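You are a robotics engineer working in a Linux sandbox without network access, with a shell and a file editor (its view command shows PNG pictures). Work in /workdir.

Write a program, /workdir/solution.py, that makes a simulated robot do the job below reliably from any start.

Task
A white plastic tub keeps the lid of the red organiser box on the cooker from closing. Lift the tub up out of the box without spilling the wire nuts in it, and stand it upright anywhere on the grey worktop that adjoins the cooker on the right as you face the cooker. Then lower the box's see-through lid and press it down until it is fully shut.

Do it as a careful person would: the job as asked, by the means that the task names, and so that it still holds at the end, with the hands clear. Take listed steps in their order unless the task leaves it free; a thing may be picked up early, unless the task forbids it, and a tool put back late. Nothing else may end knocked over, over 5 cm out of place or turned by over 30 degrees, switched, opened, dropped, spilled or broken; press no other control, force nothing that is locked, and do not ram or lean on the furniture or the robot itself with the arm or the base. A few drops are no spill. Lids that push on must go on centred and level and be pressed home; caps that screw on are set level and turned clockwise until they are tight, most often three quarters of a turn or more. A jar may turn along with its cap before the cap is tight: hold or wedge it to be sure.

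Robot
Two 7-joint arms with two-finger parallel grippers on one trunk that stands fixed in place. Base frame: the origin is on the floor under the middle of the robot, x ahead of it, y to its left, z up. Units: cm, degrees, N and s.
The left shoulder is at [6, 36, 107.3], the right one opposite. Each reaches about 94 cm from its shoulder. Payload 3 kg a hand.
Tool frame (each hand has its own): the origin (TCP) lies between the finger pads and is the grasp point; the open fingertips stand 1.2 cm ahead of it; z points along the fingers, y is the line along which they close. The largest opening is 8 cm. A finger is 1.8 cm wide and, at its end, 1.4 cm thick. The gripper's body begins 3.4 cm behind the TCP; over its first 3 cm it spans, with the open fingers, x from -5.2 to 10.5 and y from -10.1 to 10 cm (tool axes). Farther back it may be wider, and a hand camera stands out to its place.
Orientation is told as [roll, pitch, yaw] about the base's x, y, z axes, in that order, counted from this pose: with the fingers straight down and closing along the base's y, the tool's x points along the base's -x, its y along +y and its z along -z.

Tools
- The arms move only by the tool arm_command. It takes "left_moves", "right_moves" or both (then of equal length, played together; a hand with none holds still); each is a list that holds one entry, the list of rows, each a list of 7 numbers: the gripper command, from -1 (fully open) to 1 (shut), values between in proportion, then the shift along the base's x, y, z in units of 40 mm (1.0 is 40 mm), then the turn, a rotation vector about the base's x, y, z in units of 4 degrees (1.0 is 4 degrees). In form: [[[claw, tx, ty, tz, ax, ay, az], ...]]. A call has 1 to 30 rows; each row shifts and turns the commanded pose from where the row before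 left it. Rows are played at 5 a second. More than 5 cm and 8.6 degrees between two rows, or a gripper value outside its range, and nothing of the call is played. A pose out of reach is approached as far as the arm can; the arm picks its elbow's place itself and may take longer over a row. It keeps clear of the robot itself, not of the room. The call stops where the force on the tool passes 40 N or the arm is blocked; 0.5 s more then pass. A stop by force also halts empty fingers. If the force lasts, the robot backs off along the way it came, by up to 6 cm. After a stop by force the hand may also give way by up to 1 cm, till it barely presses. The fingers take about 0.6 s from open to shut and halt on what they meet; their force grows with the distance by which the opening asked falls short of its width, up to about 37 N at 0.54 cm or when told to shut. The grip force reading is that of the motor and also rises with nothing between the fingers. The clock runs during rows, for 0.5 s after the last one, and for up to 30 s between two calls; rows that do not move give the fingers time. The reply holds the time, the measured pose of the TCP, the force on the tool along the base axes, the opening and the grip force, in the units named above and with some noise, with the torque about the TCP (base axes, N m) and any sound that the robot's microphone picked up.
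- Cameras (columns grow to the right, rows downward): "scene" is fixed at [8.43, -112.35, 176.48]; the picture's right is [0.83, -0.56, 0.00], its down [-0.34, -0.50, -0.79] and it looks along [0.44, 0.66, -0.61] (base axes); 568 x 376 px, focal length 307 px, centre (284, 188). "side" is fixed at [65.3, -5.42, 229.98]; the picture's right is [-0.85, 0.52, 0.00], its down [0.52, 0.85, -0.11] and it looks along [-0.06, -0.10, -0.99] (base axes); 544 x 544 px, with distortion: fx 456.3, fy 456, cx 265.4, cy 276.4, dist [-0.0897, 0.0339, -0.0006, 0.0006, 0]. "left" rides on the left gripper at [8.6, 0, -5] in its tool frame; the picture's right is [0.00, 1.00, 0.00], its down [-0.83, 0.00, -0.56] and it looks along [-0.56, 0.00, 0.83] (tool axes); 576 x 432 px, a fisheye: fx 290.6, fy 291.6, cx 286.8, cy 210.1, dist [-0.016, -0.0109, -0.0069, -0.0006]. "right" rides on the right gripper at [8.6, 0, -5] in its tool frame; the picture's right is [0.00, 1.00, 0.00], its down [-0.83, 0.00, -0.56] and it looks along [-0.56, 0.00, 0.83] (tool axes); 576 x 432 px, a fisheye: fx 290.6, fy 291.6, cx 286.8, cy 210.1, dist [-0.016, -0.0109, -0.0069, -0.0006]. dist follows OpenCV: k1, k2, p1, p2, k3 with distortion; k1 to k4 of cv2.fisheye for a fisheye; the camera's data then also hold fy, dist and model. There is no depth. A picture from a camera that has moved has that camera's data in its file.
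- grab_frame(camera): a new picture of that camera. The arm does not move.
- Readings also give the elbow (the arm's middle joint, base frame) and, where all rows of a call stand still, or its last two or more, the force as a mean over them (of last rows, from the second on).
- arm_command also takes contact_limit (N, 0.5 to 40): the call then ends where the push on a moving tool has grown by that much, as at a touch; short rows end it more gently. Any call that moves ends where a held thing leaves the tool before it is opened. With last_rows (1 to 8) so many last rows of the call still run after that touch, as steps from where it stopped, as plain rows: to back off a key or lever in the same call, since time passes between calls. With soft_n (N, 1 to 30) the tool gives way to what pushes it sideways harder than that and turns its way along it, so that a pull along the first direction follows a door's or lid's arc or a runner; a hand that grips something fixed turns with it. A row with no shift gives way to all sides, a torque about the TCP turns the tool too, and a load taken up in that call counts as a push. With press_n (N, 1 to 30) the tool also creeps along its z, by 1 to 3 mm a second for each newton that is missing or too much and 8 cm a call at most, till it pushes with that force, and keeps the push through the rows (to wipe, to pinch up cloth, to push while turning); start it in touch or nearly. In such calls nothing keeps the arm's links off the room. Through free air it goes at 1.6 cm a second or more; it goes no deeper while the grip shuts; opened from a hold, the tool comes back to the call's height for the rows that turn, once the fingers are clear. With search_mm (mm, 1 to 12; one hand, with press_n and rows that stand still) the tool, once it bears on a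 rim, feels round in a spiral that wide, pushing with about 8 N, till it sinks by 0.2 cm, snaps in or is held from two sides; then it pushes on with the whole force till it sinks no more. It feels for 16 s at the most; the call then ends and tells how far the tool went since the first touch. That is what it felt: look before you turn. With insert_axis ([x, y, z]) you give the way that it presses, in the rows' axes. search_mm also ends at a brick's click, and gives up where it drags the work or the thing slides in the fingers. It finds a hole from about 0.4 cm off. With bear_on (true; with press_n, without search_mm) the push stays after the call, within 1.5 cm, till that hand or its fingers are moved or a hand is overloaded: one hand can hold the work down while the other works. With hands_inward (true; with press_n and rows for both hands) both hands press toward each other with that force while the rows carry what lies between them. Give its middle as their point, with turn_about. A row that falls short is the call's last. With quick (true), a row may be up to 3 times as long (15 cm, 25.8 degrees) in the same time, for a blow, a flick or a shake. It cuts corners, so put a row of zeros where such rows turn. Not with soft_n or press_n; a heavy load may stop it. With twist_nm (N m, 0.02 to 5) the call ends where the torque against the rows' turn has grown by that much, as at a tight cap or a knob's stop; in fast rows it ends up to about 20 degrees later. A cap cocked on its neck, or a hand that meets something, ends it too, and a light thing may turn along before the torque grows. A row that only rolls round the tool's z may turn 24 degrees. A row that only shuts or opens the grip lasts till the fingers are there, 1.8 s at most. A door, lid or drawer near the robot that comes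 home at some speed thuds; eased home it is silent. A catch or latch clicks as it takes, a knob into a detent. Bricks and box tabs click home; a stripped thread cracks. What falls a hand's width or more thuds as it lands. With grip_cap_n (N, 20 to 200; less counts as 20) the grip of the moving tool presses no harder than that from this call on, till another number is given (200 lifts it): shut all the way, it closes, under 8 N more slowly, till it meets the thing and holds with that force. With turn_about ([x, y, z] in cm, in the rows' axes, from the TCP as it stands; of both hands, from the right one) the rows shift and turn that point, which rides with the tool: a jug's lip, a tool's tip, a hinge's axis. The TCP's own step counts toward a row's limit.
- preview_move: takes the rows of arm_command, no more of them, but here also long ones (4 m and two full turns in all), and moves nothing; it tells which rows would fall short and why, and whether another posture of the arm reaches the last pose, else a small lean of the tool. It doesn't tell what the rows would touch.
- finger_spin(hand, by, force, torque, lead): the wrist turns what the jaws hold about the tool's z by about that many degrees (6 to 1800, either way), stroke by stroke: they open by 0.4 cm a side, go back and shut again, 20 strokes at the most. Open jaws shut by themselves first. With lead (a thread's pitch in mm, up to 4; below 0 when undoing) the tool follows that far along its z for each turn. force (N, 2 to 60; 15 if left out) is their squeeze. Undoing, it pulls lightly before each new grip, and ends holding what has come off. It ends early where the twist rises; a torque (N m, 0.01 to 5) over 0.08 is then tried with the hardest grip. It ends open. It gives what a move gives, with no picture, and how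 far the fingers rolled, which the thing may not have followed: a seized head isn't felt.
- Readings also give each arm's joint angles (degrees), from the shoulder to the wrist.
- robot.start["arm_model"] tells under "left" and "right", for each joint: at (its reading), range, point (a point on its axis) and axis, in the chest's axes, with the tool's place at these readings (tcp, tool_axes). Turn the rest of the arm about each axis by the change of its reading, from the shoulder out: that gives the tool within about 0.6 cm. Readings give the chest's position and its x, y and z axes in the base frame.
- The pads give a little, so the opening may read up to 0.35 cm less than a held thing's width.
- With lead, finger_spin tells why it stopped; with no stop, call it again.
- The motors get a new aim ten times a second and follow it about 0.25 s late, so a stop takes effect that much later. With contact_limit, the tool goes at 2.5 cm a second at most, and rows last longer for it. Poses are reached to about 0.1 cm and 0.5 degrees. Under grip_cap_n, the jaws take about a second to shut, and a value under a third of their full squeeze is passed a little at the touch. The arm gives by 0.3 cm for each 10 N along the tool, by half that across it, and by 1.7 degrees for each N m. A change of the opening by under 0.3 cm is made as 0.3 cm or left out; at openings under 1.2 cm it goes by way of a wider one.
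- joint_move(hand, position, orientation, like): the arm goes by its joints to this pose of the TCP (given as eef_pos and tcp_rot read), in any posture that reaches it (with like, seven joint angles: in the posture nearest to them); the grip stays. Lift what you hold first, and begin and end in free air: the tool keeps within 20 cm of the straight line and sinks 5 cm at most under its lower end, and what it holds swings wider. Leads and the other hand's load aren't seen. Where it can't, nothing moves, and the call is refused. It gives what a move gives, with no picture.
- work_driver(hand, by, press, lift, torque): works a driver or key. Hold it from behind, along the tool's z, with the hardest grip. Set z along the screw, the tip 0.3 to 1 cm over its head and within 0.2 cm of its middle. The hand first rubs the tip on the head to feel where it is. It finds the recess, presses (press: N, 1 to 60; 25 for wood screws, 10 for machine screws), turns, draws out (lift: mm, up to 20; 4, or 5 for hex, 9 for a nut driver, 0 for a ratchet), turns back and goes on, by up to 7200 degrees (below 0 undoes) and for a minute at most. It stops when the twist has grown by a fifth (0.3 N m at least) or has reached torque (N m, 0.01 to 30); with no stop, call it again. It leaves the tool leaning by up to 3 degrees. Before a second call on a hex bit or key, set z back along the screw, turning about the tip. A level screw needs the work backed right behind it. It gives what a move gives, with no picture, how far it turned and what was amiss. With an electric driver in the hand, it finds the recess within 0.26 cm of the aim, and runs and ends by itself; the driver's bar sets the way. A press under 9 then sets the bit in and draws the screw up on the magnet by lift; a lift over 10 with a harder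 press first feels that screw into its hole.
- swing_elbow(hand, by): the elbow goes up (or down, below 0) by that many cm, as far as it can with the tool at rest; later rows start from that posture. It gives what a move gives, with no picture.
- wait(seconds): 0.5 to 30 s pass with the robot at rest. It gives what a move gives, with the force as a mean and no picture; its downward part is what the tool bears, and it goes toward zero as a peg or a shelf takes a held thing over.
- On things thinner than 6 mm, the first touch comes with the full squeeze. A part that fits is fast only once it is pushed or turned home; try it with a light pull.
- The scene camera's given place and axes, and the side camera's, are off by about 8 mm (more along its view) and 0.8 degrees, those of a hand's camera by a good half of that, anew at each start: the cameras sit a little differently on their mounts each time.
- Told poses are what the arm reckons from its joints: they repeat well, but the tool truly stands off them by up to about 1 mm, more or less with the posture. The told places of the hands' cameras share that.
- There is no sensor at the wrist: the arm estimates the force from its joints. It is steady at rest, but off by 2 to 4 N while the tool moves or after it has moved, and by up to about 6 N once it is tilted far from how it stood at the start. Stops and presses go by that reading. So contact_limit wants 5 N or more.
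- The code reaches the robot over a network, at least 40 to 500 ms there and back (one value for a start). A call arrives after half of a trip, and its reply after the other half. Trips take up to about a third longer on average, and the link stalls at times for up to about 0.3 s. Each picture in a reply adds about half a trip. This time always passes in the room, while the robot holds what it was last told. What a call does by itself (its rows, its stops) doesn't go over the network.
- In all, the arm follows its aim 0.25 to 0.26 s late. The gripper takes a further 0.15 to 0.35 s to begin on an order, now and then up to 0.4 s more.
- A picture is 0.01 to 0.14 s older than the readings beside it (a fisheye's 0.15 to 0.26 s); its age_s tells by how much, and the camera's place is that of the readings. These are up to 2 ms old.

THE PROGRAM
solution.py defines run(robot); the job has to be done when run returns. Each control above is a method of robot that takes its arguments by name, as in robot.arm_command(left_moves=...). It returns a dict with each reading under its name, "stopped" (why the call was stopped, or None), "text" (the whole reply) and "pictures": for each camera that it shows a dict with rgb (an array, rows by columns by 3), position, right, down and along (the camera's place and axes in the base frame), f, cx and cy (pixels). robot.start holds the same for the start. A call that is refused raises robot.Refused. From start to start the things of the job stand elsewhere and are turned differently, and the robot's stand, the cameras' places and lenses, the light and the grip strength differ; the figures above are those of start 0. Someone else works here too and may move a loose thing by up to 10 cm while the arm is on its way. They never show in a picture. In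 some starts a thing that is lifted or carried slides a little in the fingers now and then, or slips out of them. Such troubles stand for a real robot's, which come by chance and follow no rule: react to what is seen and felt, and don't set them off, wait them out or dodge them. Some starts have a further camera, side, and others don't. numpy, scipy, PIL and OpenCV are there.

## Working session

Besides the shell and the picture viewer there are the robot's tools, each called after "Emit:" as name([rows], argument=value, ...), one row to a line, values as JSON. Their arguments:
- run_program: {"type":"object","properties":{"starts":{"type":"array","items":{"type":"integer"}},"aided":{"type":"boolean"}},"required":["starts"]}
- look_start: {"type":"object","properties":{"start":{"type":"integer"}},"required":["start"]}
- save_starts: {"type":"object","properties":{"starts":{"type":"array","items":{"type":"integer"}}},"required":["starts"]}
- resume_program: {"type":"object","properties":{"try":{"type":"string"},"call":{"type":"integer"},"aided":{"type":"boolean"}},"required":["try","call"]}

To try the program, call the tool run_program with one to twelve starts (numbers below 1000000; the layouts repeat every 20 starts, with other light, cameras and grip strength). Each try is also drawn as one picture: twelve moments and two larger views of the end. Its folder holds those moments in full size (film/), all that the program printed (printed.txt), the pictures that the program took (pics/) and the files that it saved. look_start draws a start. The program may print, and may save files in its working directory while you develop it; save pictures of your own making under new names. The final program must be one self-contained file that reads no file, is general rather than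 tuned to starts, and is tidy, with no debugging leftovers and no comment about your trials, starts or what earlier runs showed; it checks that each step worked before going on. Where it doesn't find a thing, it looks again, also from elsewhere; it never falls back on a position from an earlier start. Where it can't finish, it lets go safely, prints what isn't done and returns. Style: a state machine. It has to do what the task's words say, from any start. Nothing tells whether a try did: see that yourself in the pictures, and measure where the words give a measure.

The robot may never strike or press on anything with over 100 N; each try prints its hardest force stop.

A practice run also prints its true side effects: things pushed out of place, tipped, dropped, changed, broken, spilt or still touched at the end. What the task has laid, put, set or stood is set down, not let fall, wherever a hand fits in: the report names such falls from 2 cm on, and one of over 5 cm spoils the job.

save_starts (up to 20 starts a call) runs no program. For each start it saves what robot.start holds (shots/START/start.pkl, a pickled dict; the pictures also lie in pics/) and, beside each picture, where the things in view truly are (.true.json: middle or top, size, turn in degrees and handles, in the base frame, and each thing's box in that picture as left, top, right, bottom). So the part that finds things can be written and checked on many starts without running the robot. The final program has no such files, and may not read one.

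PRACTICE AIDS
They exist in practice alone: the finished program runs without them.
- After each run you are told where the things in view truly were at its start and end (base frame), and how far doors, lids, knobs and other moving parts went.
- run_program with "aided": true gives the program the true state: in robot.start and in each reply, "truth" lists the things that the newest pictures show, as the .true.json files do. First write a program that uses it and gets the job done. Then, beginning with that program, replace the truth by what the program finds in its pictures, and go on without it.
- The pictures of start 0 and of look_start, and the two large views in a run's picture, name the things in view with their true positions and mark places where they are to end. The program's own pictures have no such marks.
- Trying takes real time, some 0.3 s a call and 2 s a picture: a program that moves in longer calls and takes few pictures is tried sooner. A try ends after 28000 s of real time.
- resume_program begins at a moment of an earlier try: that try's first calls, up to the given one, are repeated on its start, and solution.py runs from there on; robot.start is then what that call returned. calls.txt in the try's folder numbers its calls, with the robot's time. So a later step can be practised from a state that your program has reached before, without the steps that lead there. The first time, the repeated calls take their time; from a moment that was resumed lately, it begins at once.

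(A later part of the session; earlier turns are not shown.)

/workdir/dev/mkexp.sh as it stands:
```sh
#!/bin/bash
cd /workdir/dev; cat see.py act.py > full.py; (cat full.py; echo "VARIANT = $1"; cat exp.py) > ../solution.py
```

Emit:
run_program(starts=[102], aided=true)

```text
start 102: the program ran to its end; ended at 38 s after 12 calls; force stops 0; side effects: tint cup is still touched; picture: runs/016_start102/film.png
truly, at the start (base frame, cm): empty mixing cup middle [63.0, 15.0, 97.2], turned 0.0 degrees; right worktop top [88.0, -60.0, 92.2], turned 0.0 degrees; screw organiser lid middle [77.2, 15.0, 110.0], turned to 72.0 degrees (shut 0.0, open 100.0)
truly, at the end (base frame, cm): empty mixing cup middle [63.0, -25.2, 104.2], turned 1.0 degrees; right worktop top [88.0, -60.0, 92.2], turned 0.0 degrees; screw organiser lid middle [77.2, 15.0, 110.0], turned to 72.0 degrees (shut 0.0, open 100.0); wire nut middle [61.9, -26.4, 101.8], turned 3.0 degrees; wire nut middle [61.8, -24.1, 101.7], turned 2.0 degrees; wire nut middle [64.3, -26.4, 101.9], turned 2.0 degrees; wire nut middle [64.2, -24.0, 101.8], turned 1.0 degrees; wire nut middle [60.9, 0.5, 94.4], turned -93.0 degrees; wire nut middle [65.4, 0.6, 94.4], turned -94.0 degrees; cabinet knob middle [72.7, 1.0, 94.5], turned -88.0 degrees; range oven dial middle [55.0, -0.7, 85.2], turned to 0.0 degrees (shut 0.0, open 260.0); cabinet knob middle [77.1, 1.0, 94.5], turned -85.0 degrees; wire nut middle [65.1, 5.4, 94.4], turned -93.0 degrees; cabinet knob middle [72.9, 5.1, 94.5], turned -87.0 degrees; near base cabinet drawer middle [81.2, -39.8, 77.2], slid to 0.0 (shut 0.0, open 36.0); cabinet knob middle [77.2, 5.5, 94.5], turned -89.0 degrees
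truly, parts that move: screw organiser lid turns from 0 (shut) to 100 (open) degrees: 72 at the start, 72 to 72 on the way, 72 at the end; range front right knob turns from 180 (shut) to 0 (open) degrees: 180 at the start, 180 to 180 on the way, 180 at the end; range oven dial turns from 0 (shut) to 260 (open) degrees: 0 at the start, 0 to 0 on the way, 0 at the end; near base cabinet drawer slides from 0 (shut) to 360 (open) mm: 0 at the start, 0 to 0 on the way, 0 at the end
```

```bash
cd /workdir/dev; ./mkexp.sh "('right', 225., 0., -1, 2.7, 0.)"
```

```text
(no output)
```

Emit:
run_program(starts=[102], aided=true)

```text
start 102: the program ran to its end; ended at 37 s after 12 calls; force stops 0; side effects: tint cup is still touched; picture: runs/017_start102/film.png
truly, at the start (base frame, cm): empty mixing cup middle [63.0, 15.0, 97.2], turned 0.0 degrees; right worktop top [88.0, -60.0, 92.2], turned 0.0 degrees; screw organiser lid middle [77.2, 15.0, 110.0], turned to 72.0 degrees (shut 0.0, open 100.0)
truly, at the end (base frame, cm): empty mixing cup middle [62.9, -25.2, 104.3], turned -1.0 degrees; right worktop top [88.0, -60.0, 92.2], turned 0.0 degrees; screw organiser lid middle [77.2, 15.0, 110.0], turned to 72.0 degrees (shut 0.0, open 100.0); wire nut middle [61.7, -26.3, 101.8], turned 0.0 degrees; wire nut middle [64.1, -26.3, 101.9], turned 0.0 degrees; wire nut middle [61.7, -23.9, 101.9], turned 0.0 degrees; wire nut middle [64.1, -24.0, 101.9], turned 0.0 degrees; wire nut middle [60.9, 0.5, 94.4], turned -93.0 degrees; wire nut middle [65.4, 0.6, 94.4], turned -94.0 degrees; cabinet knob middle [72.7, 1.0, 94.5], turned -88.0 degrees; range oven dial middle [55.0, -0.7, 85.2], turned to 0.0 degrees (shut 0.0, open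 260.0); cabinet knob middle [77.1, 1.0, 94.5], turned -85.0 degrees; wire nut middle [65.1, 5.4, 94.4], turned -93.0 degrees; cabinet knob middle [72.9, 5.1, 94.5], turned -87.0 degrees; near base cabinet drawer middle [81.2, -39.8, 77.2], slid to 0.0 (shut 0.0, open 36.0); cabinet knob middle [77.2, 5.5, 94.5], turned -89.0 degrees
truly, parts that move: screw organiser lid turns from 0 (shut) to 100 (open) degrees: 72 at the start, 72 to 72 on the way, 72 at the end; range front right knob turns from 180 (shut) to 0 (open) degrees: 180 at the start, 180 to 180 on the way, 180 at the end; range oven dial turns from 0 (shut) to 260 (open) degrees: 0 at the start, 0 to 0 on the way, 0 at the end; near base cabinet drawer slides from 0 (shut) to 360 (open) mm: 0 at the start, 0 to 0 on the way, 0 at the end
```

```bash
cd /workdir/dev; ./mkexp.sh "('left', 135., 0., 1, 2.4, 0.)"
```

```text
(no output)
```

Emit:
run_program(starts=[102], aided=true)

```text
start 102: the program ran to its end; ended at 37 s after 12 calls; force stops 0; side effects: tint cup is still touched; picture: runs/018_start102/film.png
truly, at the start (base frame, cm): empty mixing cup middle [63.0, 15.0, 97.2], turned 0.0 degrees; right worktop top [88.0, -60.0, 92.2], turned 0.0 degrees; screw organiser lid middle [77.2, 15.0, 110.0], turned to 72.0 degrees (shut 0.0, open 100.0)
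truly, at the end (base frame, cm): empty mixing cup middle [63.0, -24.8, 104.2], turned -5.0 degrees; right worktop top [88.0, -60.0, 92.2], turned 0.0 degrees; screw organiser lid middle [77.2, 15.0, 110.0], turned to 72.0 degrees (shut 0.0, open 100.0); wire nut middle [62.1, -23.5, 101.8], turned -4.0 degrees; wire nut middle [61.9, -25.8, 101.7], turned -3.0 degrees; wire nut middle [64.5, -23.7, 102.0], turned -4.0 degrees; wire nut middle [64.3, -26.1, 101.9], turned -4.0 degrees; wire nut middle [60.9, 0.5, 94.4], turned -93.0 degrees; wire nut middle [65.4, 0.6, 94.4], turned -94.0 degrees; cabinet knob middle [72.7, 1.0, 94.5], turned -88.0 degrees; wire nut middle [60.7, 5.5, 94.4], turned -95.0 degrees; range oven dial middle [55.0, -0.7, 85.2], turned to 0.0 degrees (shut 0.0, open 260.0); wire nut middle [65.1, 5.4, 94.4], turned -93.0 degrees; cabinet knob middle [77.1, 1.0, 94.5], turned -85.0 degrees; cabinet knob middle [72.9, 5.1, 94.5], turned -87.0 degrees; cabinet knob middle [77.2, 5.5, 94.5], turned -89.0 degrees
truly, parts that move: screw organiser lid turns from 0 (shut) to 100 (open) degrees: 72 at the start, 72 to 72 on the way, 72 at the end; range front right knob turns from 180 (shut) to 0 (open) degrees: 180 at the start, 180 to 180 on the way, 180 at the end; range oven dial turns from 0 (shut) to 260 (open) degrees: 0 at the start, 0 to 0 on the way, 0 at the end
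```

```bash
cd /workdir/runs; cat 01[678]_start*/exp.txt
```

```text
('right', 225.0, 0.0, -1, 2.0, 0.0) at True
shut 16.6 w 0.43 gf 23.9 rel [ 2.9  2.8 -2. ] tilt 0 -1.2,-1.1 1.2,-1.1 -1.3,1.3 1.1,1.3
y-16 27.9 w 0.38 gf 24.1 rel [ 3.   2.8 -2. ] tilt 3 -1.1,-1.3 -1.3,1.1 1.3,-1.2 1.1,1.2
end 36.2 w 0.38 gf 23.9 rel [ 3.   2.7 -1.9] tilt 3 -1.2,-1.2 -1.3,1.2 1.2,-1.1 1.1,1.2
('right', 225.0, 0.0, -1, 2.7, 0.0) at True
shut 16.5 w 0.43 gf 23.9 rel [ 2.9  2.8 -1.3] tilt 0 -1.3,-1.2 1.1,-1.2 -1.3,1.2 1.1,1.2
end 35.8 w 0.41 gf 24.0 rel [ 2.9  2.8 -1.2] tilt 0 -1.2,-1.2 1.2,-1.2 -1.3,1.2 1.2,1.2
('left', 135.0, 0.0, 1, 2.4, 0.0) at True
shut 16.1 w 0.41 gf 24.3 rel [ 2.8 -2.8 -1.6] tilt 1 -1.2,1.2 1.2,1.2 -1.2,-1.2 1.2,-1.2
y-32 35.6 w 0.35 gf 23.9 rel [ 2.9 -2.8 -1.6] tilt 4 -1.0,1.4 -1.1,-1.0 1.4,1.3 1.3,-1.1
end 35.6 w 0.35 gf 23.9 rel [ 2.9 -2.8 -1.6] tilt 4 -1.0,1.4 -1.1,-1.0 1.4,1.3 1.3,-1.1
```

```bash
cd /workdir/dev; ls; cat mk.sh; wc -l see.py act.py; cat act.py
```

```text
act.py
base.py
cam.py
e1.py
e2.py
e3.py
exp.py
full.py
lk.py
mk.sh
mkexp.sh
mos.py
nuts.sh
ov.py
p_head.py
see.py
slide.py
t1.py
t2.py
t3.py
t4.py
t5.py
t6.py
t7.py
t8.py
tracing.py
#!/bin/bash
cd /workdir/dev
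cat see.py act.py > full.py
if [ "$1" = trace ]; then cat full.py tracing.py > ../solution.py; else cp full.py ../solution.py; fi
python -m py_compile ../solution.py && wc -l ../solution.py; rm -rf ../__pycache__
  434 see.py
  408 act.py
  842 total


# ------------------------------------------------------------------------------------ moving

class Hand:
    """One arm with its gripper and its camera."""

    def __init__(self, robot, side):
        self.robot, self.side, self.reading = robot, side, robot.start
        self.shoulder = np.add(robot.start["chest position"], robot.start["arm_model"][side]["point"][0])
        self.rest = Pose(self.shoulder + [30.0, self.shoulder[1] / 4, 28.0], FINGERS_DOWN)
        self.opening = FULL_OPENING
        self.mount = None
        self.clicks = 0

    @property
    def pose(self):
        rotation = Rotation.from_euler("xyz", self.reading[f"{self.side}_tcp_rot"], degrees=True)
        return Pose(np.array(self.reading[f"{self.side}_eef_pos"], float), rotation.as_matrix() @ FINGERS_DOWN)

    @property
    def width(self):
        return self.reading[f"{self.side}_gripper_width"]

    @property
    def holds(self):
        """Whether something as thin as the tub's wall keeps the shut fingers apart."""
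        return self.opening == 0.0 and 0.1 < self.width < 1.2

    def twist(self, pose):
        """How far the hand is turned about its fingers from facing away from the shoulder."""
        outward = unit((pose.point - self.shoulder)[:2])
        return float(np.degrees(np.arccos(np.clip(-unit(pose.axes[:2, 0]) @ outward, -1, 1))))

    def spare(self, pose):
        """How much reach the arm has left at a pose."""
        wrist = pose.place(np.array([0.0, 0.0, -WRIST_BACK])) - self.shoulder
        return ARM_LENGTH - float(np.hypot(np.linalg.norm(wrist[:2]) - WRIST_ASIDE, wrist[2]))

    def is_at(self, pose, within=0.6):
        return self.pose.distance(pose) < within and np.linalg.norm(self.pose.turn_to(pose)) < 4.0 * within

    def play(self, steps, **options):
        """Plays steps of a shift and a turn; returns whether nothing stopped them."""
        rows = [[1.0 - 2.0 * self.opening / FULL_OPENING, *(step / ROW_UNIT).tolist()] for step in steps]
        for first in range(0, len(rows), ROWS_PER_CALL):
            moves = {f"{self.side}_moves": [rows[first:first + ROWS_PER_CALL]]}
            self.reading = self.robot.arm_command(**moves, **options)
            self.clicks += any(line.startswith("heard") and "click" in line
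                               for line in self.reading["text"].splitlines())
            if self.reading["stopped"]:
                return False
        return True

    def move(self, *poses, pace=3.0, **options):
        """Goes straight from pose to pose, by pace cm a row at most; returns whether it got to the last."""
        steps, last = [], self.pose
        for pose in poses:
            step = np.append(pose.point - last.point, last.turn_to(pose))
            count = int(max(np.linalg.norm(step[:3]) / pace, np.linalg.norm(step[3:]) / min(4.0 * pace, 6.0))) + 1
            steps += [step / count] * count
            last = pose
        return self.play(steps + [np.zeros(6)], **options) and self.is_at(last)

    def grip(self, opening):
        self.opening = opening
        self.play(np.zeros((5, 6)), grip_cap_n=PINCH_FORCE)

    def look(self):
        """A new picture. The first one that shows the open fingers well also tells the camera's mount."""
        picture = self.robot.grab_frame(camera=self.side)["pictures"][self.side]
        if self.mount is None and self.opening == FULL_OPENING:
            self.mount = find_mount(View(picture, np.zeros(3)), self.pose, self.width)
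        return View(picture, np.zeros(3) if self.mount is None else self.mount)


@dataclass
class Pinch:
    """A way to take the tub by its wall, and the spot on the worktop that it is carried to."""
    hand: Hand
    azimuth: float      # of the place on the rim
    lean: float         # of the fingers, along the wall
    flip: int           # which finger goes inside
    spot: np.ndarray

    def pose(self, tub, height=0.0):
        """The fingers astride the wall, or this far over that."""
        outward = heading(self.azimuth)
        wall = turn(np.cross(UP, outward), TUB_TAPER)
        down, across = wall @ -UP, wall @ outward
        closing, fingers = self.flip * across, turn(across, self.lean) @ down
        frame = tub.frame
        return Pose(frame.place(TUB_RADIUS * outward + PINCH_DEPTH * down + height * UP),
                    frame.axes @ np.column_stack([np.cross(closing, fingers), closing, fingers]))


def carrying(tub, pose, rim):
    """Where a hand that holds the tub at pose has to be for the tub to be upright with its rim there."""
    righting = tub.frame.axes.T
    return Pose(rim + righting @ (pose.point - tub.rim), righting @ pose.axes)


def carry_route(box, tub, spot):
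    """The places of the tub's rim: straight up, along the box past its end, down again, over the spot."""
    x, y, _ = box.local(tub.rim)
    high = CARRY_GAP + TUB_HEIGHT
    low, past = high - BOX_HEIGHT, -(BOX_WIDTH / 2 + TUB_RADIUS + 1.5)
    legs = [(x, y, high), (x, past, high), (x, past, low)] if y > past + 1.0 else [(x, y, low)]
    return [*box.place(legs), spot + high * UP]


def pinch_cost(pinch, box, tub):
    """How awkward a pinch is on the whole way to its spot; infinite where the hand would not fit."""
    hand, grasp = pinch.hand, pinch.pose(tub)
    rims = [*carry_route(box, tub, pinch.spot), pinch.spot + TUB_HEIGHT * UP]
    poses = [pinch.pose(tub, HOVER), grasp, *(carrying(tub, grasp, rim) for rim in rims)]
    poses.append(poses[-1].shifted(HOVER * UP))
    spare, twist = min(map(hand.spare, poses)), max(map(hand.twist, poses))
    if spare < REACH_SPARE or twist > 100.0:
        return np.inf
    hull = np.vstack([first.towards(second, share).place(HAND_HULL)
                      for first, second in zip(poses, poses[1:]) for share in (0.0, 0.33, 0.67, 1.0)])
    lid_gap = box.lid_distance(hull)
    if lid_gap < 2.0 or box.gap_under(hull) < 1.5:
        return np.inf
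    return abs(pinch.lean) / 5 + max(5.0 - spare, 0.0) + max(6.0 - lid_gap, 0.0) + twist / 60


def plan_pinch(hands, box, tub, worktop):
    """The least awkward pinch that takes the tub to a spot with as much room as can be reached, or None."""
    for room in WORKTOP_ROOM:
        spot = worktop.spot(room, tub.foot)
        if spot is None:
            continue
        pinches = [Pinch(*choice, spot) for choice in
                   product(hands, np.arange(0.0, 360.0, 15.0), np.arange(-24.0, 25.0, 4.0), (1, -1))]
        costs = [pinch_cost(pinch, box, tub) for pinch in pinches]
        if np.isfinite(min(costs)):
            return pinches[int(np.argmin(costs))]
    return None


def lid_sweep(box, lean):
    """The poses that put shut fingers behind the lid's tab, and those that draw the lid down from there.

    The fingers lean by this share of the lid's angle.
    """
    def pose(angle, radius, off):
        return Pose(box.on_lid(angle, [radius, 0.0, off]), box.hand_axes(lean * angle))

    middle = LID_LENGTH + TAB_LENGTH / 2
    return ([pose(box.lid, middle + 4.5, 3.0), pose(box.lid, middle, 2.6)],
            [pose(angle, middle - 0.2, 1.4) for angle in np.linspace(box.lid, LID_LOW / 2, 16)])


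# ------------------------------------------------------------------------------------ the job

class State(Enum):
    FIND_BOX = auto()
    FIND_WORKTOP = auto()
    SURVEY = auto()
    FIND_TUB = auto()
    APPROACH_TUB = auto()
    PINCH_TUB = auto()
    CARRY_TUB = auto()
    SET_TUB_DOWN = auto()
    LOWER_LID = auto()
    PRESS_LID = auto()
    DONE = auto()
    STUCK = auto()


class Job:
    """The state machine: each state's method does one step, checks it and returns the next state."""

    def __init__(self, robot):
        self.robot = robot
        self.hands = (Hand(robot, "left"), Hand(robot, "right"))
        self.hand = self.hands[0]
        self.box = self.worktop = self.tub = self.pinch = None
        self.tub_stands = self.latched = False
        self.visits = Counter()

    def run(self):
        steps = {
            State.FIND_BOX: self.find_box, State.FIND_WORKTOP: self.find_worktop, State.SURVEY: self.survey,
            State.FIND_TUB: self.find_tub, State.APPROACH_TUB: self.approach_tub, State.PINCH_TUB: self.pinch_tub,
            State.CARRY_TUB: self.carry_tub, State.SET_TUB_DOWN: self.set_tub_down,
            State.LOWER_LID: self.lower_lid, State.PRESS_LID: self.press_lid,
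        }
        state = last = State.FIND_BOX
        while state in steps and self.visits[state] < MOST_VISITS:
            self.visits[state] += 1
            try:
                state, last = steps[state](), state
            except self.robot.Refused as refusal:
                print(f"A call was refused: {refusal}")
                state, last = State.STUCK, state
        self.finish(state is State.DONE, last)

    # Helpers.

    def lane(self, pose):
        """The nearest pose in the free air before the box."""
        if self.box is None:
            return pose
        x, y, z = self.box.local(pose.point)
        return Pose(self.box.place([min(x, -LANE_AHEAD), y, max(z, LANE_HEIGHT)]), pose.axes)

    def travel(self, hand, goal):
        """Takes an empty hand to a pose by way of the lane; returns whether it got there."""
        return hand.is_at(goal) or hand.move(self.lane(hand.pose), self.lane(goal), goal) or (
            not hand.reading["stopped"] and hand.move(goal))

    def use(self, hand):
        """Makes room for a hand by sending the other one to rest."""
        self.hand = hand
        for other in self.hands:
            if other is not hand:
                self.travel(other, other.rest)

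    def look_for(self, find, poses):
        """Looks from one pose after the other until find makes something of a picture; else None."""
        for pose in poses:
            self.travel(self.hand, pose)
            found = find(self.hand.look())
            if found is not None:
                return found
        return None

    def viewpoints(self, aside, lean):
        """Poses in the lane that look towards the back, this far to the left of the box's middle."""
        return [Pose(self.box.place([x, aside + y, z]), self.box.hand_axes(lean))
                for x, y, z in ((-22, 0, 30), (-20, 8, 26), (-20, -8, 26), (-27, 0, 35))]

    def see_tub_again(self):
        """Takes a new look at the tub; returns how far it is from where it was thought to be."""
        tub = find_tub(self.hand.look(), self.tub.rim, 12.0, near=self.tub)
        if tub is None:
            return np.inf
        moved, self.tub = float(np.linalg.norm(tub.rim - self.tub.rim)), tub
        return moved

    def touch_down(self):
        """Lowers the held tub till it twice stops at one height; returns whether it bears on something."""
        floor = self.box.top[2] - BOX_HEIGHT - 2.5
        goal = self.hand.pose.shifted((floor - self.tub.foot[2]) * UP)
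        for _ in range(5):
            before = self.hand.pose
            if self.hand.move(goal, pace=0.14, contact_limit=5) or not self.hand.holds:
                return False
            self.tub = Tub(self.tub.rim + self.hand.pose.point - before.point, self.tub.axis)
            if self.hand.is_at(before, 0.3):
                return True
        return False

    def let_go(self):
        """Opens the fingers and draws them up out of the tub."""
        self.hand.grip(PINCH_OPENING)
        self.hand.move(self.hand.pose.shifted(HOVER * self.tub.axis), pace=1.0)

    # States.

    def find_box(self):
        for self.hand in self.hands:
            self.box = find_box(self.hand.look()) if self.box is None else self.box
        return State.FIND_WORKTOP if self.box is not None else State.STUCK

    def find_worktop(self):
        self.use(self.hands[1])
        self.worktop = self.look_for(lambda view: find_worktop(view, self.box), self.viewpoints(-45.0, 0.0))
        return State.STUCK if self.worktop is None else State.SURVEY

    def survey(self):
        """Measures the box and its lid anew, and picks what is to be done next."""
        def measure(view):
            box = find_box(view, self.box) or self.box
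            angle = find_lid(view, box)
            return None if angle is None else Box(box.top, box.yaw, angle)

        poses = self.viewpoints(0.0, 20.0)
        self.use(max(self.hands, key=lambda hand: hand.spare(poses[0])))
        box = self.look_for(measure, poses)
        if box is None:
            return State.STUCK
        self.box = box
        if not self.tub_stands:
            return State.FIND_TUB
        if box.lid > LID_LOW:
            return State.LOWER_LID
        shut = box.lid < (LID_LATCHED if self.latched else LID_SHUT)
        return State.DONE if shut and self.visits[State.PRESS_LID] else State.PRESS_LID

    def find_tub(self):
        """Finds the tub, round its last place or in the box, and sees whether it stands on the worktop."""
        level = self.box.top[2] - BOX_HEIGHT
        middle = np.append((self.box.top if self.tub is None else self.tub.rim)[:2], level + TUB_HEIGHT)
        tub = self.look_for(lambda view: find_tub(view, middle, 20.0, np.arange(-1.2, 5.0, 0.6)),
                            [self.hand.pose, *self.viewpoints(self.box.local(middle)[1], 10.0)])
        if tub is None:
            return State.STUCK
        self.tub = tub
        self.tub_stands = (self.pinch is not None and tub.tilt < 8.0 and abs(tub.foot[2] - level) < 2.0
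                           and self.worktop.room_at(tub.foot) > self.worktop.room_at(self.pinch.spot) - 2.5)
        return State.SURVEY if self.tub_stands else State.APPROACH_TUB

    def approach_tub(self):
        """Brings the open fingers over the wall, looking on the way whether the tub is still there."""
        self.pinch = plan_pinch(self.hands, self.box, self.tub, self.worktop)
        if self.pinch is None:
            return State.STUCK
        self.use(self.pinch.hand)
        self.hand.opening = PINCH_OPENING
        if not self.travel(self.hand, self.lane(self.pinch.pose(self.tub, HOVER))) or self.see_tub_again() > 2.5:
            return State.SURVEY
        for _ in range(3):
            if not self.hand.move(self.pinch.pose(self.tub, HOVER), contact_limit=10):
                break
            moved = self.see_tub_again()
            if moved < 0.6:
                return State.PINCH_TUB
            if moved > 2.5:
                break
        return State.SURVEY

    def pinch_tub(self):
        goal = self.pinch.pose(self.tub)
        self.hand.move(self.pinch.pose(self.tub, HOVER - 2.0), goal, pace=0.5, contact_limit=6)
        if self.hand.is_at(goal):
            self.hand.grip(0.0)
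        if self.hand.holds:
            return State.CARRY_TUB
        self.let_go()
        return State.SURVEY

    def carry_tub(self):
        """Carries the tub low and upright, and sees after each leg how it hangs in the fingers."""
        for rim in carry_route(self.box, self.tub, self.pinch.spot):
            before = self.hand.pose
            arrived = self.hand.move(carrying(self.tub, before, rim), pace=1.0, contact_limit=12)
            self.tub = self.tub.carried(before, self.hand.pose)
            if not self.hand.holds:
                self.let_go()
                return State.FIND_TUB
            if not arrived:
                return State.CARRY_TUB
        return State.SET_TUB_DOWN

    def set_tub_down(self):
        if not self.touch_down() and self.hand.holds:
            return State.CARRY_TUB
        self.let_go()
        return State.FIND_TUB

    def lower_lid(self):
        """Hooks shut fingers behind the lid's tab and follows its arc till the lid is nearly shut."""
        self.latched = False
        for lean in (0.35, 0.45, 0.55, 0.65):
            hook, arc = lid_sweep(self.box, lean)
            spare = {hand: min(map(hand.spare, hook + arc)) for hand in self.hands}
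            if max(spare.values()) > REACH_SPARE:
                break
        else:
            return State.STUCK
        self.use(max(spare, key=spare.get))
        self.hand.opening = 0.0
        if self.travel(self.hand, hook[0]) and self.hand.move(hook[1], pace=0.5, contact_limit=10):
            self.hand.move(*arc, pace=0.8, contact_limit=25)
        self.hand.move(self.hand.pose.shifted(4.0 * self.box.lid_axes(self.box.lid_towards(self.hand.pose.point))[2]))
        return State.SURVEY

    def press_lid(self):
        """Presses on the lid over its catch, harder each time, till the catch clicks."""
        shut = Pose(self.box.on_lid(0.0, [PRESS_RADIUS, 0.0, LID_SKIN + FINGERTIP]), self.box.hand_axes(0.0))
        over = shut.shifted((PRESS_RADIUS * np.tan(np.radians(max(self.box.lid, 0.0))) + 2.5) * UP)
        self.use(max(self.hands, key=lambda hand: hand.spare(shut)))
        self.hand.opening = 0.0
        if not self.travel(self.hand, over):
            return State.SURVEY
        clicks = self.hand.clicks
        for force in PRESS_FORCES:
            self.hand.move(shut.shifted(2.0 * UP), pace=0.4, contact_limit=force)
            self.hand.move(shut.shifted(-2.0 * UP), pace=0.14, contact_limit=force)
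            if self.hand.clicks > clicks:
                self.latched = True
                break
        self.hand.move(over.shifted(3.0 * UP), pace=1.0)
        return State.SURVEY

    def finish(self, done, last):
        """Leaves both hands empty and clear, and tells what is not done."""
        try:
            if self.hand.holds:
                self.touch_down()
                self.let_go()
            for hand in self.hands:
                self.travel(hand, hand.rest)
        except self.robot.Refused as refusal:
            print(f"The hands could not be cleared: {refusal}")
        if done:
            print("Done: the tub stands on the worktop and the lid is shut.")
        else:
            print(f"Stopped at {last.name}. Not done: "
                  + ("" if self.tub_stands else "the tub is not on the worktop, and ") + "the lid is not pressed shut.")


def run(robot):
    Job(robot).run()
```

```bash
cd /workdir/dev; cat see.py
```

```text
"""Takes the tub out of the organiser box, stands it on the worktop and presses the lid shut.

Units are cm, degrees and N, in the robot's base frame. Only the shapes of the things are known
beforehand; their places come from the hand cameras and from touch. Job is the state machine.
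"""
from collections import Counter
from dataclasses import dataclass
from enum import Enum, auto
from itertools import product

import cv2
import numpy as np
from scipy import ndimage
from scipy.optimize import least_squares
from scipy.spatial.transform import Rotation

UP = np.array([0.0, 0.0, 1.0])

# The things.
BOX_DEPTH, BOX_WIDTH, BOX_HEIGHT, BOX_WALL, BOX_FLOOR = 23.8, 36.0, 4.6, 0.6, 0.5
DIVIDER_ASIDE, DIVIDER_DROP = 6.0, 0.2
HINGE_BACK, HINGE_RISE = 12.25, 0.9
LID_LENGTH, LID_SKIN, TAB_LENGTH, TAB_WIDTH = 24.4, 0.4, 2.1, 8.0
TUB_RADIUS, TUB_HEIGHT, TUB_TAPER = 4.38, 8.0, 6.4

# The arm, and the gripper in its tool frame.
ARM_LENGTH, WRIST_BACK, WRIST_ASIDE = 71.9, 20.7, 8.8
ROW_UNIT, ROWS_PER_CALL = 4.0, 30
FULL_OPENING, FINGERTIP = 8.0, 1.2
PAD_CORNER = (0.85, 0.95, 1.1)
FINGERS_DOWN = np.diag([-1.0, 1.0, -1.0])
HAND_HULL = np.array([*product(np.linspace(-5.2, 10.5, 6), np.linspace(-10.1, 10.1, 7), (-3.4, -6.4)),
                      *product((-6.0, 0.0, 6.0), (-6.0, 0.0, 6.0), np.arange(-26.0, -8.0, 4.0))])

# The handling.
PINCH_DEPTH = 1.4           # of the TCP under the rim
PINCH_OPENING = 3.2
PINCH_FORCE = 20
HOVER = 7.0                 # of the hand over the pinch, where it takes its last look
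CARRY_GAP = 2.8             # of the tub's foot over what it passes
WORKTOP_ROOM = (14.0, 11.0, 8.0)    # wanted round the tub's middle, the best first
REACH_SPARE = 2.2           # of the wrist, short of a stretched arm
LID_LOW = 16.0              # the angle under which the lid is pressed
LID_SHUT, LID_LATCHED = 1.2, 3.2    # the angles under which it looks shut, without and with a click
PRESS_RADIUS = 23.0         # of the fingertips from the hinge
PRESS_FORCES = (22, 30, 38)
LANE_AHEAD, LANE_HEIGHT = 18.0, 20.0    # of the free air before the box, where the hands travel
MOST_VISITS = 8             # to one state


def unit(vector):
    return vector / np.linalg.norm(vector, axis=-1, keepdims=True)


def heading(degrees):
    """Level unit vectors at these angles from the base's x."""
    angle = np.radians(degrees)
    return np.stack([np.cos(angle), np.sin(angle), np.zeros_like(angle)], axis=-1)


def turn(axis, degrees):
    return Rotation.from_rotvec(np.radians(degrees) * np.asarray(axis, float)).as_matrix()


def level_grid(middle, steps):
    return middle + np.stack(np.broadcast_arrays(steps[:, None], steps[None, :], 0.0), axis=-1)


def segments(ends, spacing):
    """Points along straight segments, and their tangents."""
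    points, tangents = [], []
    for first, last in np.asarray(ends, float):
        count = max(2, int(np.linalg.norm(last - first) / spacing))
        points.append(np.linspace(first, last, count))
        tangents.append(np.tile(unit(last - first), (count, 1)))
    return np.vstack(points), np.vstack(tangents)


@dataclass
class Pose:
    """A place of the TCP, with the tool's axes as columns."""
    point: np.ndarray
    axes: np.ndarray

    def shifted(self, by):
        return Pose(self.point + by, self.axes)

    def turn_to(self, other):
        return Rotation.from_matrix(other.axes @ self.axes.T).as_rotvec(degrees=True)

    def towards(self, other, share):
        return Pose(self.point + share * (other.point - self.point), turn(self.turn_to(other), share) @ self.axes)

    def distance(self, other):
        return float(np.linalg.norm(other.point - self.point))

    def place(self, points):
        return self.point + points @ self.axes.T


@dataclass
class Box:
    """The organiser: the middle of its open top, the way from front to hinge, the lid's angle."""
    top: np.ndarray
    yaw: float
    lid: float = None

    @property
    def axes(self):
        """Rows: towards the hinge, along it to the left, up."""
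        return np.array([heading(self.yaw), heading(self.yaw + 90.0), UP])

    @property
    def hinge(self):
        return self.place([HINGE_BACK, 0.0, HINGE_RISE])

    def place(self, points):
        return self.top + np.asarray(points, float) @ self.axes

    def local(self, points):
        return (points - self.top) @ self.axes.T

    def gap_under(self, points):
        """The least height of these points over the box or over the level that it stands on."""
        local = self.local(points)
        over_box = np.all(np.abs(local[:, :2]) < np.array([BOX_DEPTH, BOX_WIDTH]) / 2 + 1.5, axis=1)
        return float(np.min(local[:, 2] + BOX_HEIGHT * ~over_box))

    def lid_axes(self, angle):
        """Rows: outward from the hinge, along it to the left, out of the lid's upper face."""
        return np.diag([-1.0, 1.0, 1.0]) @ self.axes @ turn(self.axes[1], angle).T

    def on_lid(self, angle, points):
        return self.hinge + np.asarray(points, float) @ self.lid_axes(angle)

    def lid_towards(self, point):
        """The angle at which the lid would point at this point."""
        x, _, z = self.axes @ (point - self.hinge)
        return float(np.degrees(np.arctan2(z, -x)))

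    def lid_distance(self, points):
        length = LID_LENGTH + TAB_LENGTH
        local = (points - self.on_lid(self.lid, [length / 2, 0, 0])) @ self.lid_axes(self.lid).T
        return float(np.linalg.norm(np.maximum(np.abs(local) - [length / 2, BOX_WIDTH / 2, 0], 0), axis=-1).min())

    def hand_axes(self, lean):
        """The tool square to the box, its fingers leaning from straight down towards the hinge."""
        return turn(UP, self.yaw) @ turn([0, 1, 0], -lean) @ FINGERS_DOWN


@dataclass
class Tub:
    """The middle of the tub's rim and the axis that points out of its mouth."""
    rim: np.ndarray
    axis: np.ndarray

    @property
    def tilt(self):
        return float(np.degrees(np.arccos(np.clip(self.axis[2], -1, 1))))

    @property
    def foot(self):
        return self.rim - TUB_HEIGHT * self.axis

    @property
    def frame(self):
        return Pose(self.rim, turn(unit(np.cross(UP, self.axis) + 1e-12), self.tilt))

    def carried(self, before, after):
        """The tub after the hand that holds it has gone from one pose to another."""
        rotation = after.axes @ before.axes.T
        return Tub(after.point + rotation @ (self.rim - before.point), rotation @ self.axis)


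@dataclass
class Worktop:
    """A grid of points on the worktop's level, each with its distance to the nearest edge or thing."""
    points: np.ndarray
    room: np.ndarray

    def room_at(self, point):
        return float(self.room.flat[np.linalg.norm(self.points - point, axis=-1).argmin()])

    def spot(self, room, near):
        free = self.points[self.room >= room]
        return free[np.linalg.norm(free - near, axis=1).argmin()] if len(free) else None


# ------------------------------------------------------------------------------------ seeing

class View:
    """A hand camera's picture, white-balanced, with its fisheye model.

    mount is how far the camera truly sits from its told place, in the picture's axes.
    """

    def __init__(self, picture, mount):
        rgb = np.asarray(picture["rgb"], np.float32)
        least = rgb.min(axis=2)
        white = np.median(rgb[least >= np.percentile(least, 75)], axis=0)
        red, green, blue = np.moveaxis(cv2.GaussianBlur(rgb / np.maximum(white, 1), (0, 0), 0.7), 2, 0)
        self.colours = np.dstack([red, green, blue])
        self.whiteness = (green + blue) / 2
        self.redness = red - green - np.maximum(green - blue, 0)
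        self.deep_red = self.redness > 0.3 * (red + green + 0.1)
        self.axes = np.array([picture["right"], picture["down"], picture["along"]], float)
        self.origin = np.array(picture["position"], float) + mount @ self.axes
        self.focal = np.array([picture["f"], picture.get("fy", picture["f"])], float)
        self.centre = np.array([picture["cx"], picture["cy"]], float)
        self.bend = np.append(np.asarray(picture.get("dist", np.zeros(4)), float)[3::-1], 1.0)

    def pixels(self, points):
        local = (points - self.origin) @ self.axes.T
        across = np.linalg.norm(local[..., :2], axis=-1) + 1e-9
        angle = np.minimum(np.arctan2(across, local[..., 2]), 1.35)
        stretch = angle * np.polyval(self.bend, angle ** 2) / across
        return local[..., :2] * stretch[..., None] * self.focal + self.centre

    def rays(self, pixels):
        flat = (pixels - self.centre) / self.focal
        bent = np.linalg.norm(flat, axis=-1, keepdims=True) + 1e-9
        angle = bent
        for _ in range(8):
            angle = bent / np.polyval(self.bend, np.minimum(angle, 1.35) ** 2)
        return np.concatenate([flat * np.sin(angle) / bent, np.cos(angle)], axis=-1) @ self.axes

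    def shows(self, points):
        """Which points lie in the picture, clear of its dark corners and of the gripper's body."""
        pixels = self.pixels(points)
        rows, columns = self.whiteness.shape
        flat = (pixels - self.centre) / self.focal
        inside = np.all((pixels > 3) & (pixels < [columns - 4, rows - 4]), axis=-1)
        above_body = flat[..., 1] < 0.6 - 0.22 * flat[..., 0] ** 2
        return inside & above_body & (np.linalg.norm(flat, axis=-1) < 0.97)

    @staticmethod
    def read(channel, pixels):
        """A channel's values at a two-dimensional array of pixel places."""
        return cv2.remap(np.asarray(channel, np.float32), pixels.astype(np.float32), None, cv2.INTER_LINEAR,
                         borderMode=cv2.BORDER_REPLICATE)

    def across(self, channel, points, tangents, offsets):
        """A channel's profiles across a curve: the points' pixels, their normals and the profiles."""
        pixels = self.pixels(points)
        normals = unit(self.pixels(points + 0.05 * tangents) - pixels + 1e-9)[:, ::-1] * [1.0, -1.0]
        return pixels, normals, self.read(channel, pixels[:, None] + offsets[:, None] * normals[:, None])


def find_mount(view, pose, opening):
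    """How far the camera sits from its told place, from where the black finger pads show; or None."""
    face, thick, tip = PAD_CORNER
    edges = [((y, tip), (0.0, 1.0)) for y in np.linspace(0.15, thick - 0.15, 8)]
    edges += [((thick, z), (1.0, 0.0)) for z in np.linspace(tip - 1.4, tip - 0.15, 8)]
    dark = [np.subtract(point, 0.07 * np.array(outward)) for point, outward in edges]
    dark += list(product((0.3, thick - 0.3), (tip - 0.4, tip - 1.2)))
    light = [np.add(point, 0.07 * np.array(outward)) for point, outward in edges]
    points = pose.place(np.array([(face, side * (opening / 2 + y), z) for y, z in dark + light for side in (-1, 1)]))
    weights = np.repeat([0.5 / len(dark), -0.5 / len(light)], [2 * len(dark), 2 * len(light)])
    darkness = np.clip((0.5 - cv2.GaussianBlur(view.colours.max(axis=2), (0, 0), 0.7)) / 0.25, 0, 1)
    mount = np.zeros(3)
    for step, counts in ((0.12, (11, 11, 20)), (0.03, (5, 5, 8))):
        trials = mount + step * np.array(list(product(*(range(-count, count + 1) for count in counts))))
        scores = view.read(darkness, view.pixels(points - (trials @ view.axes)[:, None])) @ weights
        mount = trials[scores.argmax()]
    return mount if scores.max() > 0.55 else None


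def fit_ridges(view, channel, curve, pose, reaches, prior=lambda pose: []):
    """Shifts a pose until curve(pose) lies on thin bright lines of the channel.

    Returns the pose and the share of the curve that shows such a line.
    """
    for reach in reaches:
        points, tangents = curve(pose)
        offsets = np.arange(-reach - 2.0, reach + 2.1, 0.25)
        pixels, normals, profiles = view.across(channel, points, tangents, offsets)
        ridges = 2 * profiles[:, 8:-8] - profiles[:, :-16] - profiles[:, 16:]
        shift = offsets[8:-8][ridges.argmax(axis=1)]
        weight = np.clip(ridges.max(axis=1) / 0.08, 0, 1) * (np.abs(shift) < reach) * view.shows(points)
        found = pixels + shift[:, None] * normals

        def gaps(trial):
            return ((view.pixels(curve(trial)[0]) - found) * normals).sum(axis=1)

        pose = least_squares(lambda trial: np.append(weight * gaps(trial), prior(trial)), pose,
                             loss="cauchy", f_scale=0.4 * reach, max_nfev=30).x
    return pose, float(np.mean(weight * (np.abs(gaps(pose)) < 1.0)))


def red_patches(view):
    """The edge pixels of the largest deep red patches in a picture."""
    red = ndimage.binary_opening(view.deep_red, np.ones((2, 2)))
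    labels, _ = ndimage.label(ndimage.binary_dilation(red, iterations=2))
    areas = np.bincount(labels[red], minlength=1)
    for label in np.argsort(-areas)[:3]:
        if areas[label] > 600:
            patch = red & (labels == label)
            yield np.argwhere(patch & ~ndimage.binary_erosion(patch))[:, ::-1].astype(float)


def box_behind(view, edge):
    """A rough pose (x, y, z, yaw) of the box whose red silhouette has these edge pixels."""
    rays = view.rays(edge)
    forward = unit(rays.mean(axis=0))
    sideways = unit(np.cross(forward, view.axes[1]))
    directions = heading(np.arange(0.0, 360.0, 5.0))[:, :2] @ np.array([sideways, np.cross(forward, sideways)])
    x, y = BOX_DEPTH / 2 - BOX_WALL, BOX_WIDTH / 2 - BOX_WALL
    corners = list(product((-x, x), (-y, y), (0.0, BOX_WALL - BOX_HEIGHT)))

    def extents(vectors):
        return (vectors @ directions.T / np.maximum(vectors @ forward, 0.1)[:, None]).max(axis=0) * view.focal[0]

    level = rays[:, :2] / np.maximum(-rays[:, 2:], 0.05)
    middle, sides, angle = cv2.minAreaRect(level.astype(np.float32))
    drop = np.sqrt(BOX_DEPTH * BOX_WIDTH / max(sides[0] * sides[1], 1e-3))
    yaw = (angle + (90.0 if sides[0] > sides[1] else 0.0) + 90.0) % 180.0 - 90.0
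    seen = extents(rays)
    return least_squares(lambda pose: extents(Box(pose[:3], pose[3]).place(corners) - view.origin) - seen,
                         np.append(view.origin + drop * np.array([*middle, -1.0]), yaw), loss="soft_l1").x


def find_box(view, known=None):
    """The box, fitted to the tops of its walls and dividers, or None."""
    x, y = (BOX_DEPTH - BOX_WALL) / 2, (BOX_WIDTH - BOX_WALL) / 2
    lengthwise = [(-x, 0.0), (0.0, -DIVIDER_DROP), (x, 0.0)]
    crosswise = [(-y, 0.0), (-DIVIDER_ASIDE, -DIVIDER_DROP), (DIVIDER_ASIDE, -DIVIDER_DROP), (y, 0.0)]
    points, tangents = segments([[(at, 1.5 - y, z), (at, y - 1.5, z)] for at, z in lengthwise]
                                + [[(1.5 - x, at, z), (x - 1.5, at, z)] for at, z in crosswise], 0.8)

    def curve(pose):
        box = Box(pose[:3], pose[3])
        return box.place(points), tangents @ box.axes

    guesses = [box_behind(view, edge) for edge in red_patches(view)]
    if known is not None:
        guesses.append(np.append(known.top, known.yaw))
    fits = [fit_ridges(view, view.redness, curve, guess, (6, 4, 2, 2)) for guess in guesses]
    pose, share = max(fits, key=lambda fit: fit[1], default=(None, 0.0))
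    return Box(pose[:3], pose[3]) if share > 0.55 else None


def find_lid(view, box):
    """The angle at which the lid's outline meets edges and no bare red shows through it, or None."""
    half, tab, end = BOX_WIDTH / 2, TAB_WIDTH / 2, LID_LENGTH + TAB_LENGTH
    edges = [[(6, -half), (LID_LENGTH, -half)], [(LID_LENGTH, -half), (LID_LENGTH, -tab)], [(end, -tab), (end, tab)],
             [(LID_LENGTH, tab), (LID_LENGTH, half)], [(LID_LENGTH, half), (6, half)]]
    points, tangents = segments(np.pad(edges, ((0, 0), (0, 0), (0, 1))), 0.4)
    face = np.array([list(product(np.arange(2.0, LID_LENGTH - 1), np.arange(2 - half, half - 1), [0.0]))])
    bare = view.deep_red.astype(np.float32)

    def score(angle):
        outline, covered = box.on_lid(angle, points), box.on_lid(angle, face)
        steps = []
        for channel in (view.whiteness, 3.0 * view.redness):
            profiles = view.across(channel, outline, tangents @ box.lid_axes(angle), np.arange(-3.0, 3.1))[2]
            steps.append(ndimage.uniform_filter1d(profiles[:, 2:] - profiles[:, :-2], 5, axis=0))
        strength = np.hypot(*steps) @ np.array([1, 2, 3, 2, 1]) / 9
        return (np.mean(np.tanh(strength / 0.08) * view.shows(outline))
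                - np.mean(view.read(bare, view.pixels(covered)) * view.shows(covered)))

    angles = np.arange(-4.0, 106.0, 0.5)
    scores = np.array([score(angle) for angle in angles])
    return float(angles[scores.argmax()]) if scores.max() > 0.45 else None


def ring_candidates(view, middle, span):
    """The likeliest middles of a level rim at the height of middle and within span of it, with scores."""
    cell, margin = 0.2, 26
    size = int(span / cell)
    grid = level_grid(middle, cell * np.arange(-size - margin, size + margin + 1))
    blur = max(0.3, 0.4 * cell * view.focal[0] / np.linalg.norm(middle - view.origin))
    flat = view.read(cv2.GaussianBlur(view.whiteness, (0, 0), blur), view.pixels(grid))
    shown = view.shows(grid)

    def shifted(image, by):
        row, column = margin + np.rint(by[:2] / cell).astype(int)
        return image[row:row + 2 * size + 1, column:column + 2 * size + 1]

    score = 0.0
    for way in heading(np.arange(0.0, 360.0, 7.5)):
        inside, on, outside = (shifted(flat, (TUB_RADIUS + step) * way) for step in (-0.45, 0.0, 0.45))
        score = score + np.clip(2 * on - inside - outside, -0.1, 0.1) * shifted(shown, TUB_RADIUS * way)
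    peaks = np.argwhere(score == ndimage.maximum_filter(score, 15))
    peaks = peaks[np.argsort(-score[tuple(peaks.T)])[:2]]
    return [(score[row, column], grid[row + margin, column + margin]) for row, column in peaks]


def fit_tub(view, guess):
    """Fits the rim from a guess; returns the tub and the share of the rim that shows."""
    ring = heading(np.arange(0.0, 360.0, 4.0))
    start = guess.frame.axes

    def axes(pose):
        return start @ turn([pose[3], pose[4], 0.0], 1.0)

    def curve(pose):
        return pose[:3] + TUB_RADIUS * ring @ axes(pose).T, np.cross(UP, ring) @ axes(pose).T

    pose, share = fit_ridges(view, view.whiteness, curve, np.append(guess.rim, [0.0, 0.0]), (5, 3, 2, 2),
                             prior=lambda pose: 0.1 * pose[3:])
    return Tub(pose[:3], axes(pose)[:, 2]), share


def find_tub(view, middle, span, heights=(-1.2, -0.6, 0.0, 0.6, 1.2), near=None):
    """The tub with its rim within span of middle and about one of these heights over it, or None."""
    candidates = [found for height in heights for found in ring_candidates(view, middle + height * UP, span)]
    candidates.sort(key=lambda found: -found[0])
    guesses = [Tub(rim, UP) for _, rim in candidates[:5]] + ([] if near is None else [near])
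    tub, share = max((fit_tub(view, guess) for guess in guesses), key=lambda fit: fit[1])
    return tub if share > 0.7 else None


def find_worktop(view, box):
    """The widest plain grey area at the cooker's level that begins near the box's right side, or None."""
    cell = 0.5
    grid = level_grid(box.place([5.0, -BOX_WIDTH / 2 - 35.0, -BOX_HEIGHT]), np.arange(-50.0, 50.1, cell))
    colours = view.read(cv2.GaussianBlur(view.colours, (0, 0), 1.0), view.pixels(grid))
    logs = np.log(cv2.GaussianBlur(colours, (0, 0), 0.7) + 0.05)
    light, warmth = logs.mean(axis=2), logs[..., 0] - logs[..., 2]
    steepness = np.hypot(np.hypot(*np.gradient(light)), 2.0 * np.hypot(*np.gradient(warmth))) / cell
    local = box.local(grid)
    beyond = -local[..., 1] - BOX_WIDTH / 2
    plain = (steepness < 0.06) & (np.abs(warmth) < 0.15) & (light > -1.0) & (beyond > 0) & view.shows(grid)
    labels, _ = ndimage.label(ndimage.binary_opening(plain, iterations=2))
    beside = labels[(beyond < 35.0) & (local[..., 0] > 0) & (local[..., 0] < BOX_DEPTH) & (labels > 0)]
    if not beside.size:
        return None
    top = labels == np.bincount(beside).argmax()
    holes, count = ndimage.label(ndimage.binary_fill_holes(top) & ~top)
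    for hole in range(1, count + 1):
        if steepness[holes == hole].max() < 0.12:   # a gleam or a soft shadow, not a thing
            top |= holes == hole
    room = ndimage.distance_transform_edt(np.pad(top, 1))[1:-1, 1:-1] * cell
    return Worktop(grid, room) if room.max() >= WORKTOP_ROOM[-1] else None
```

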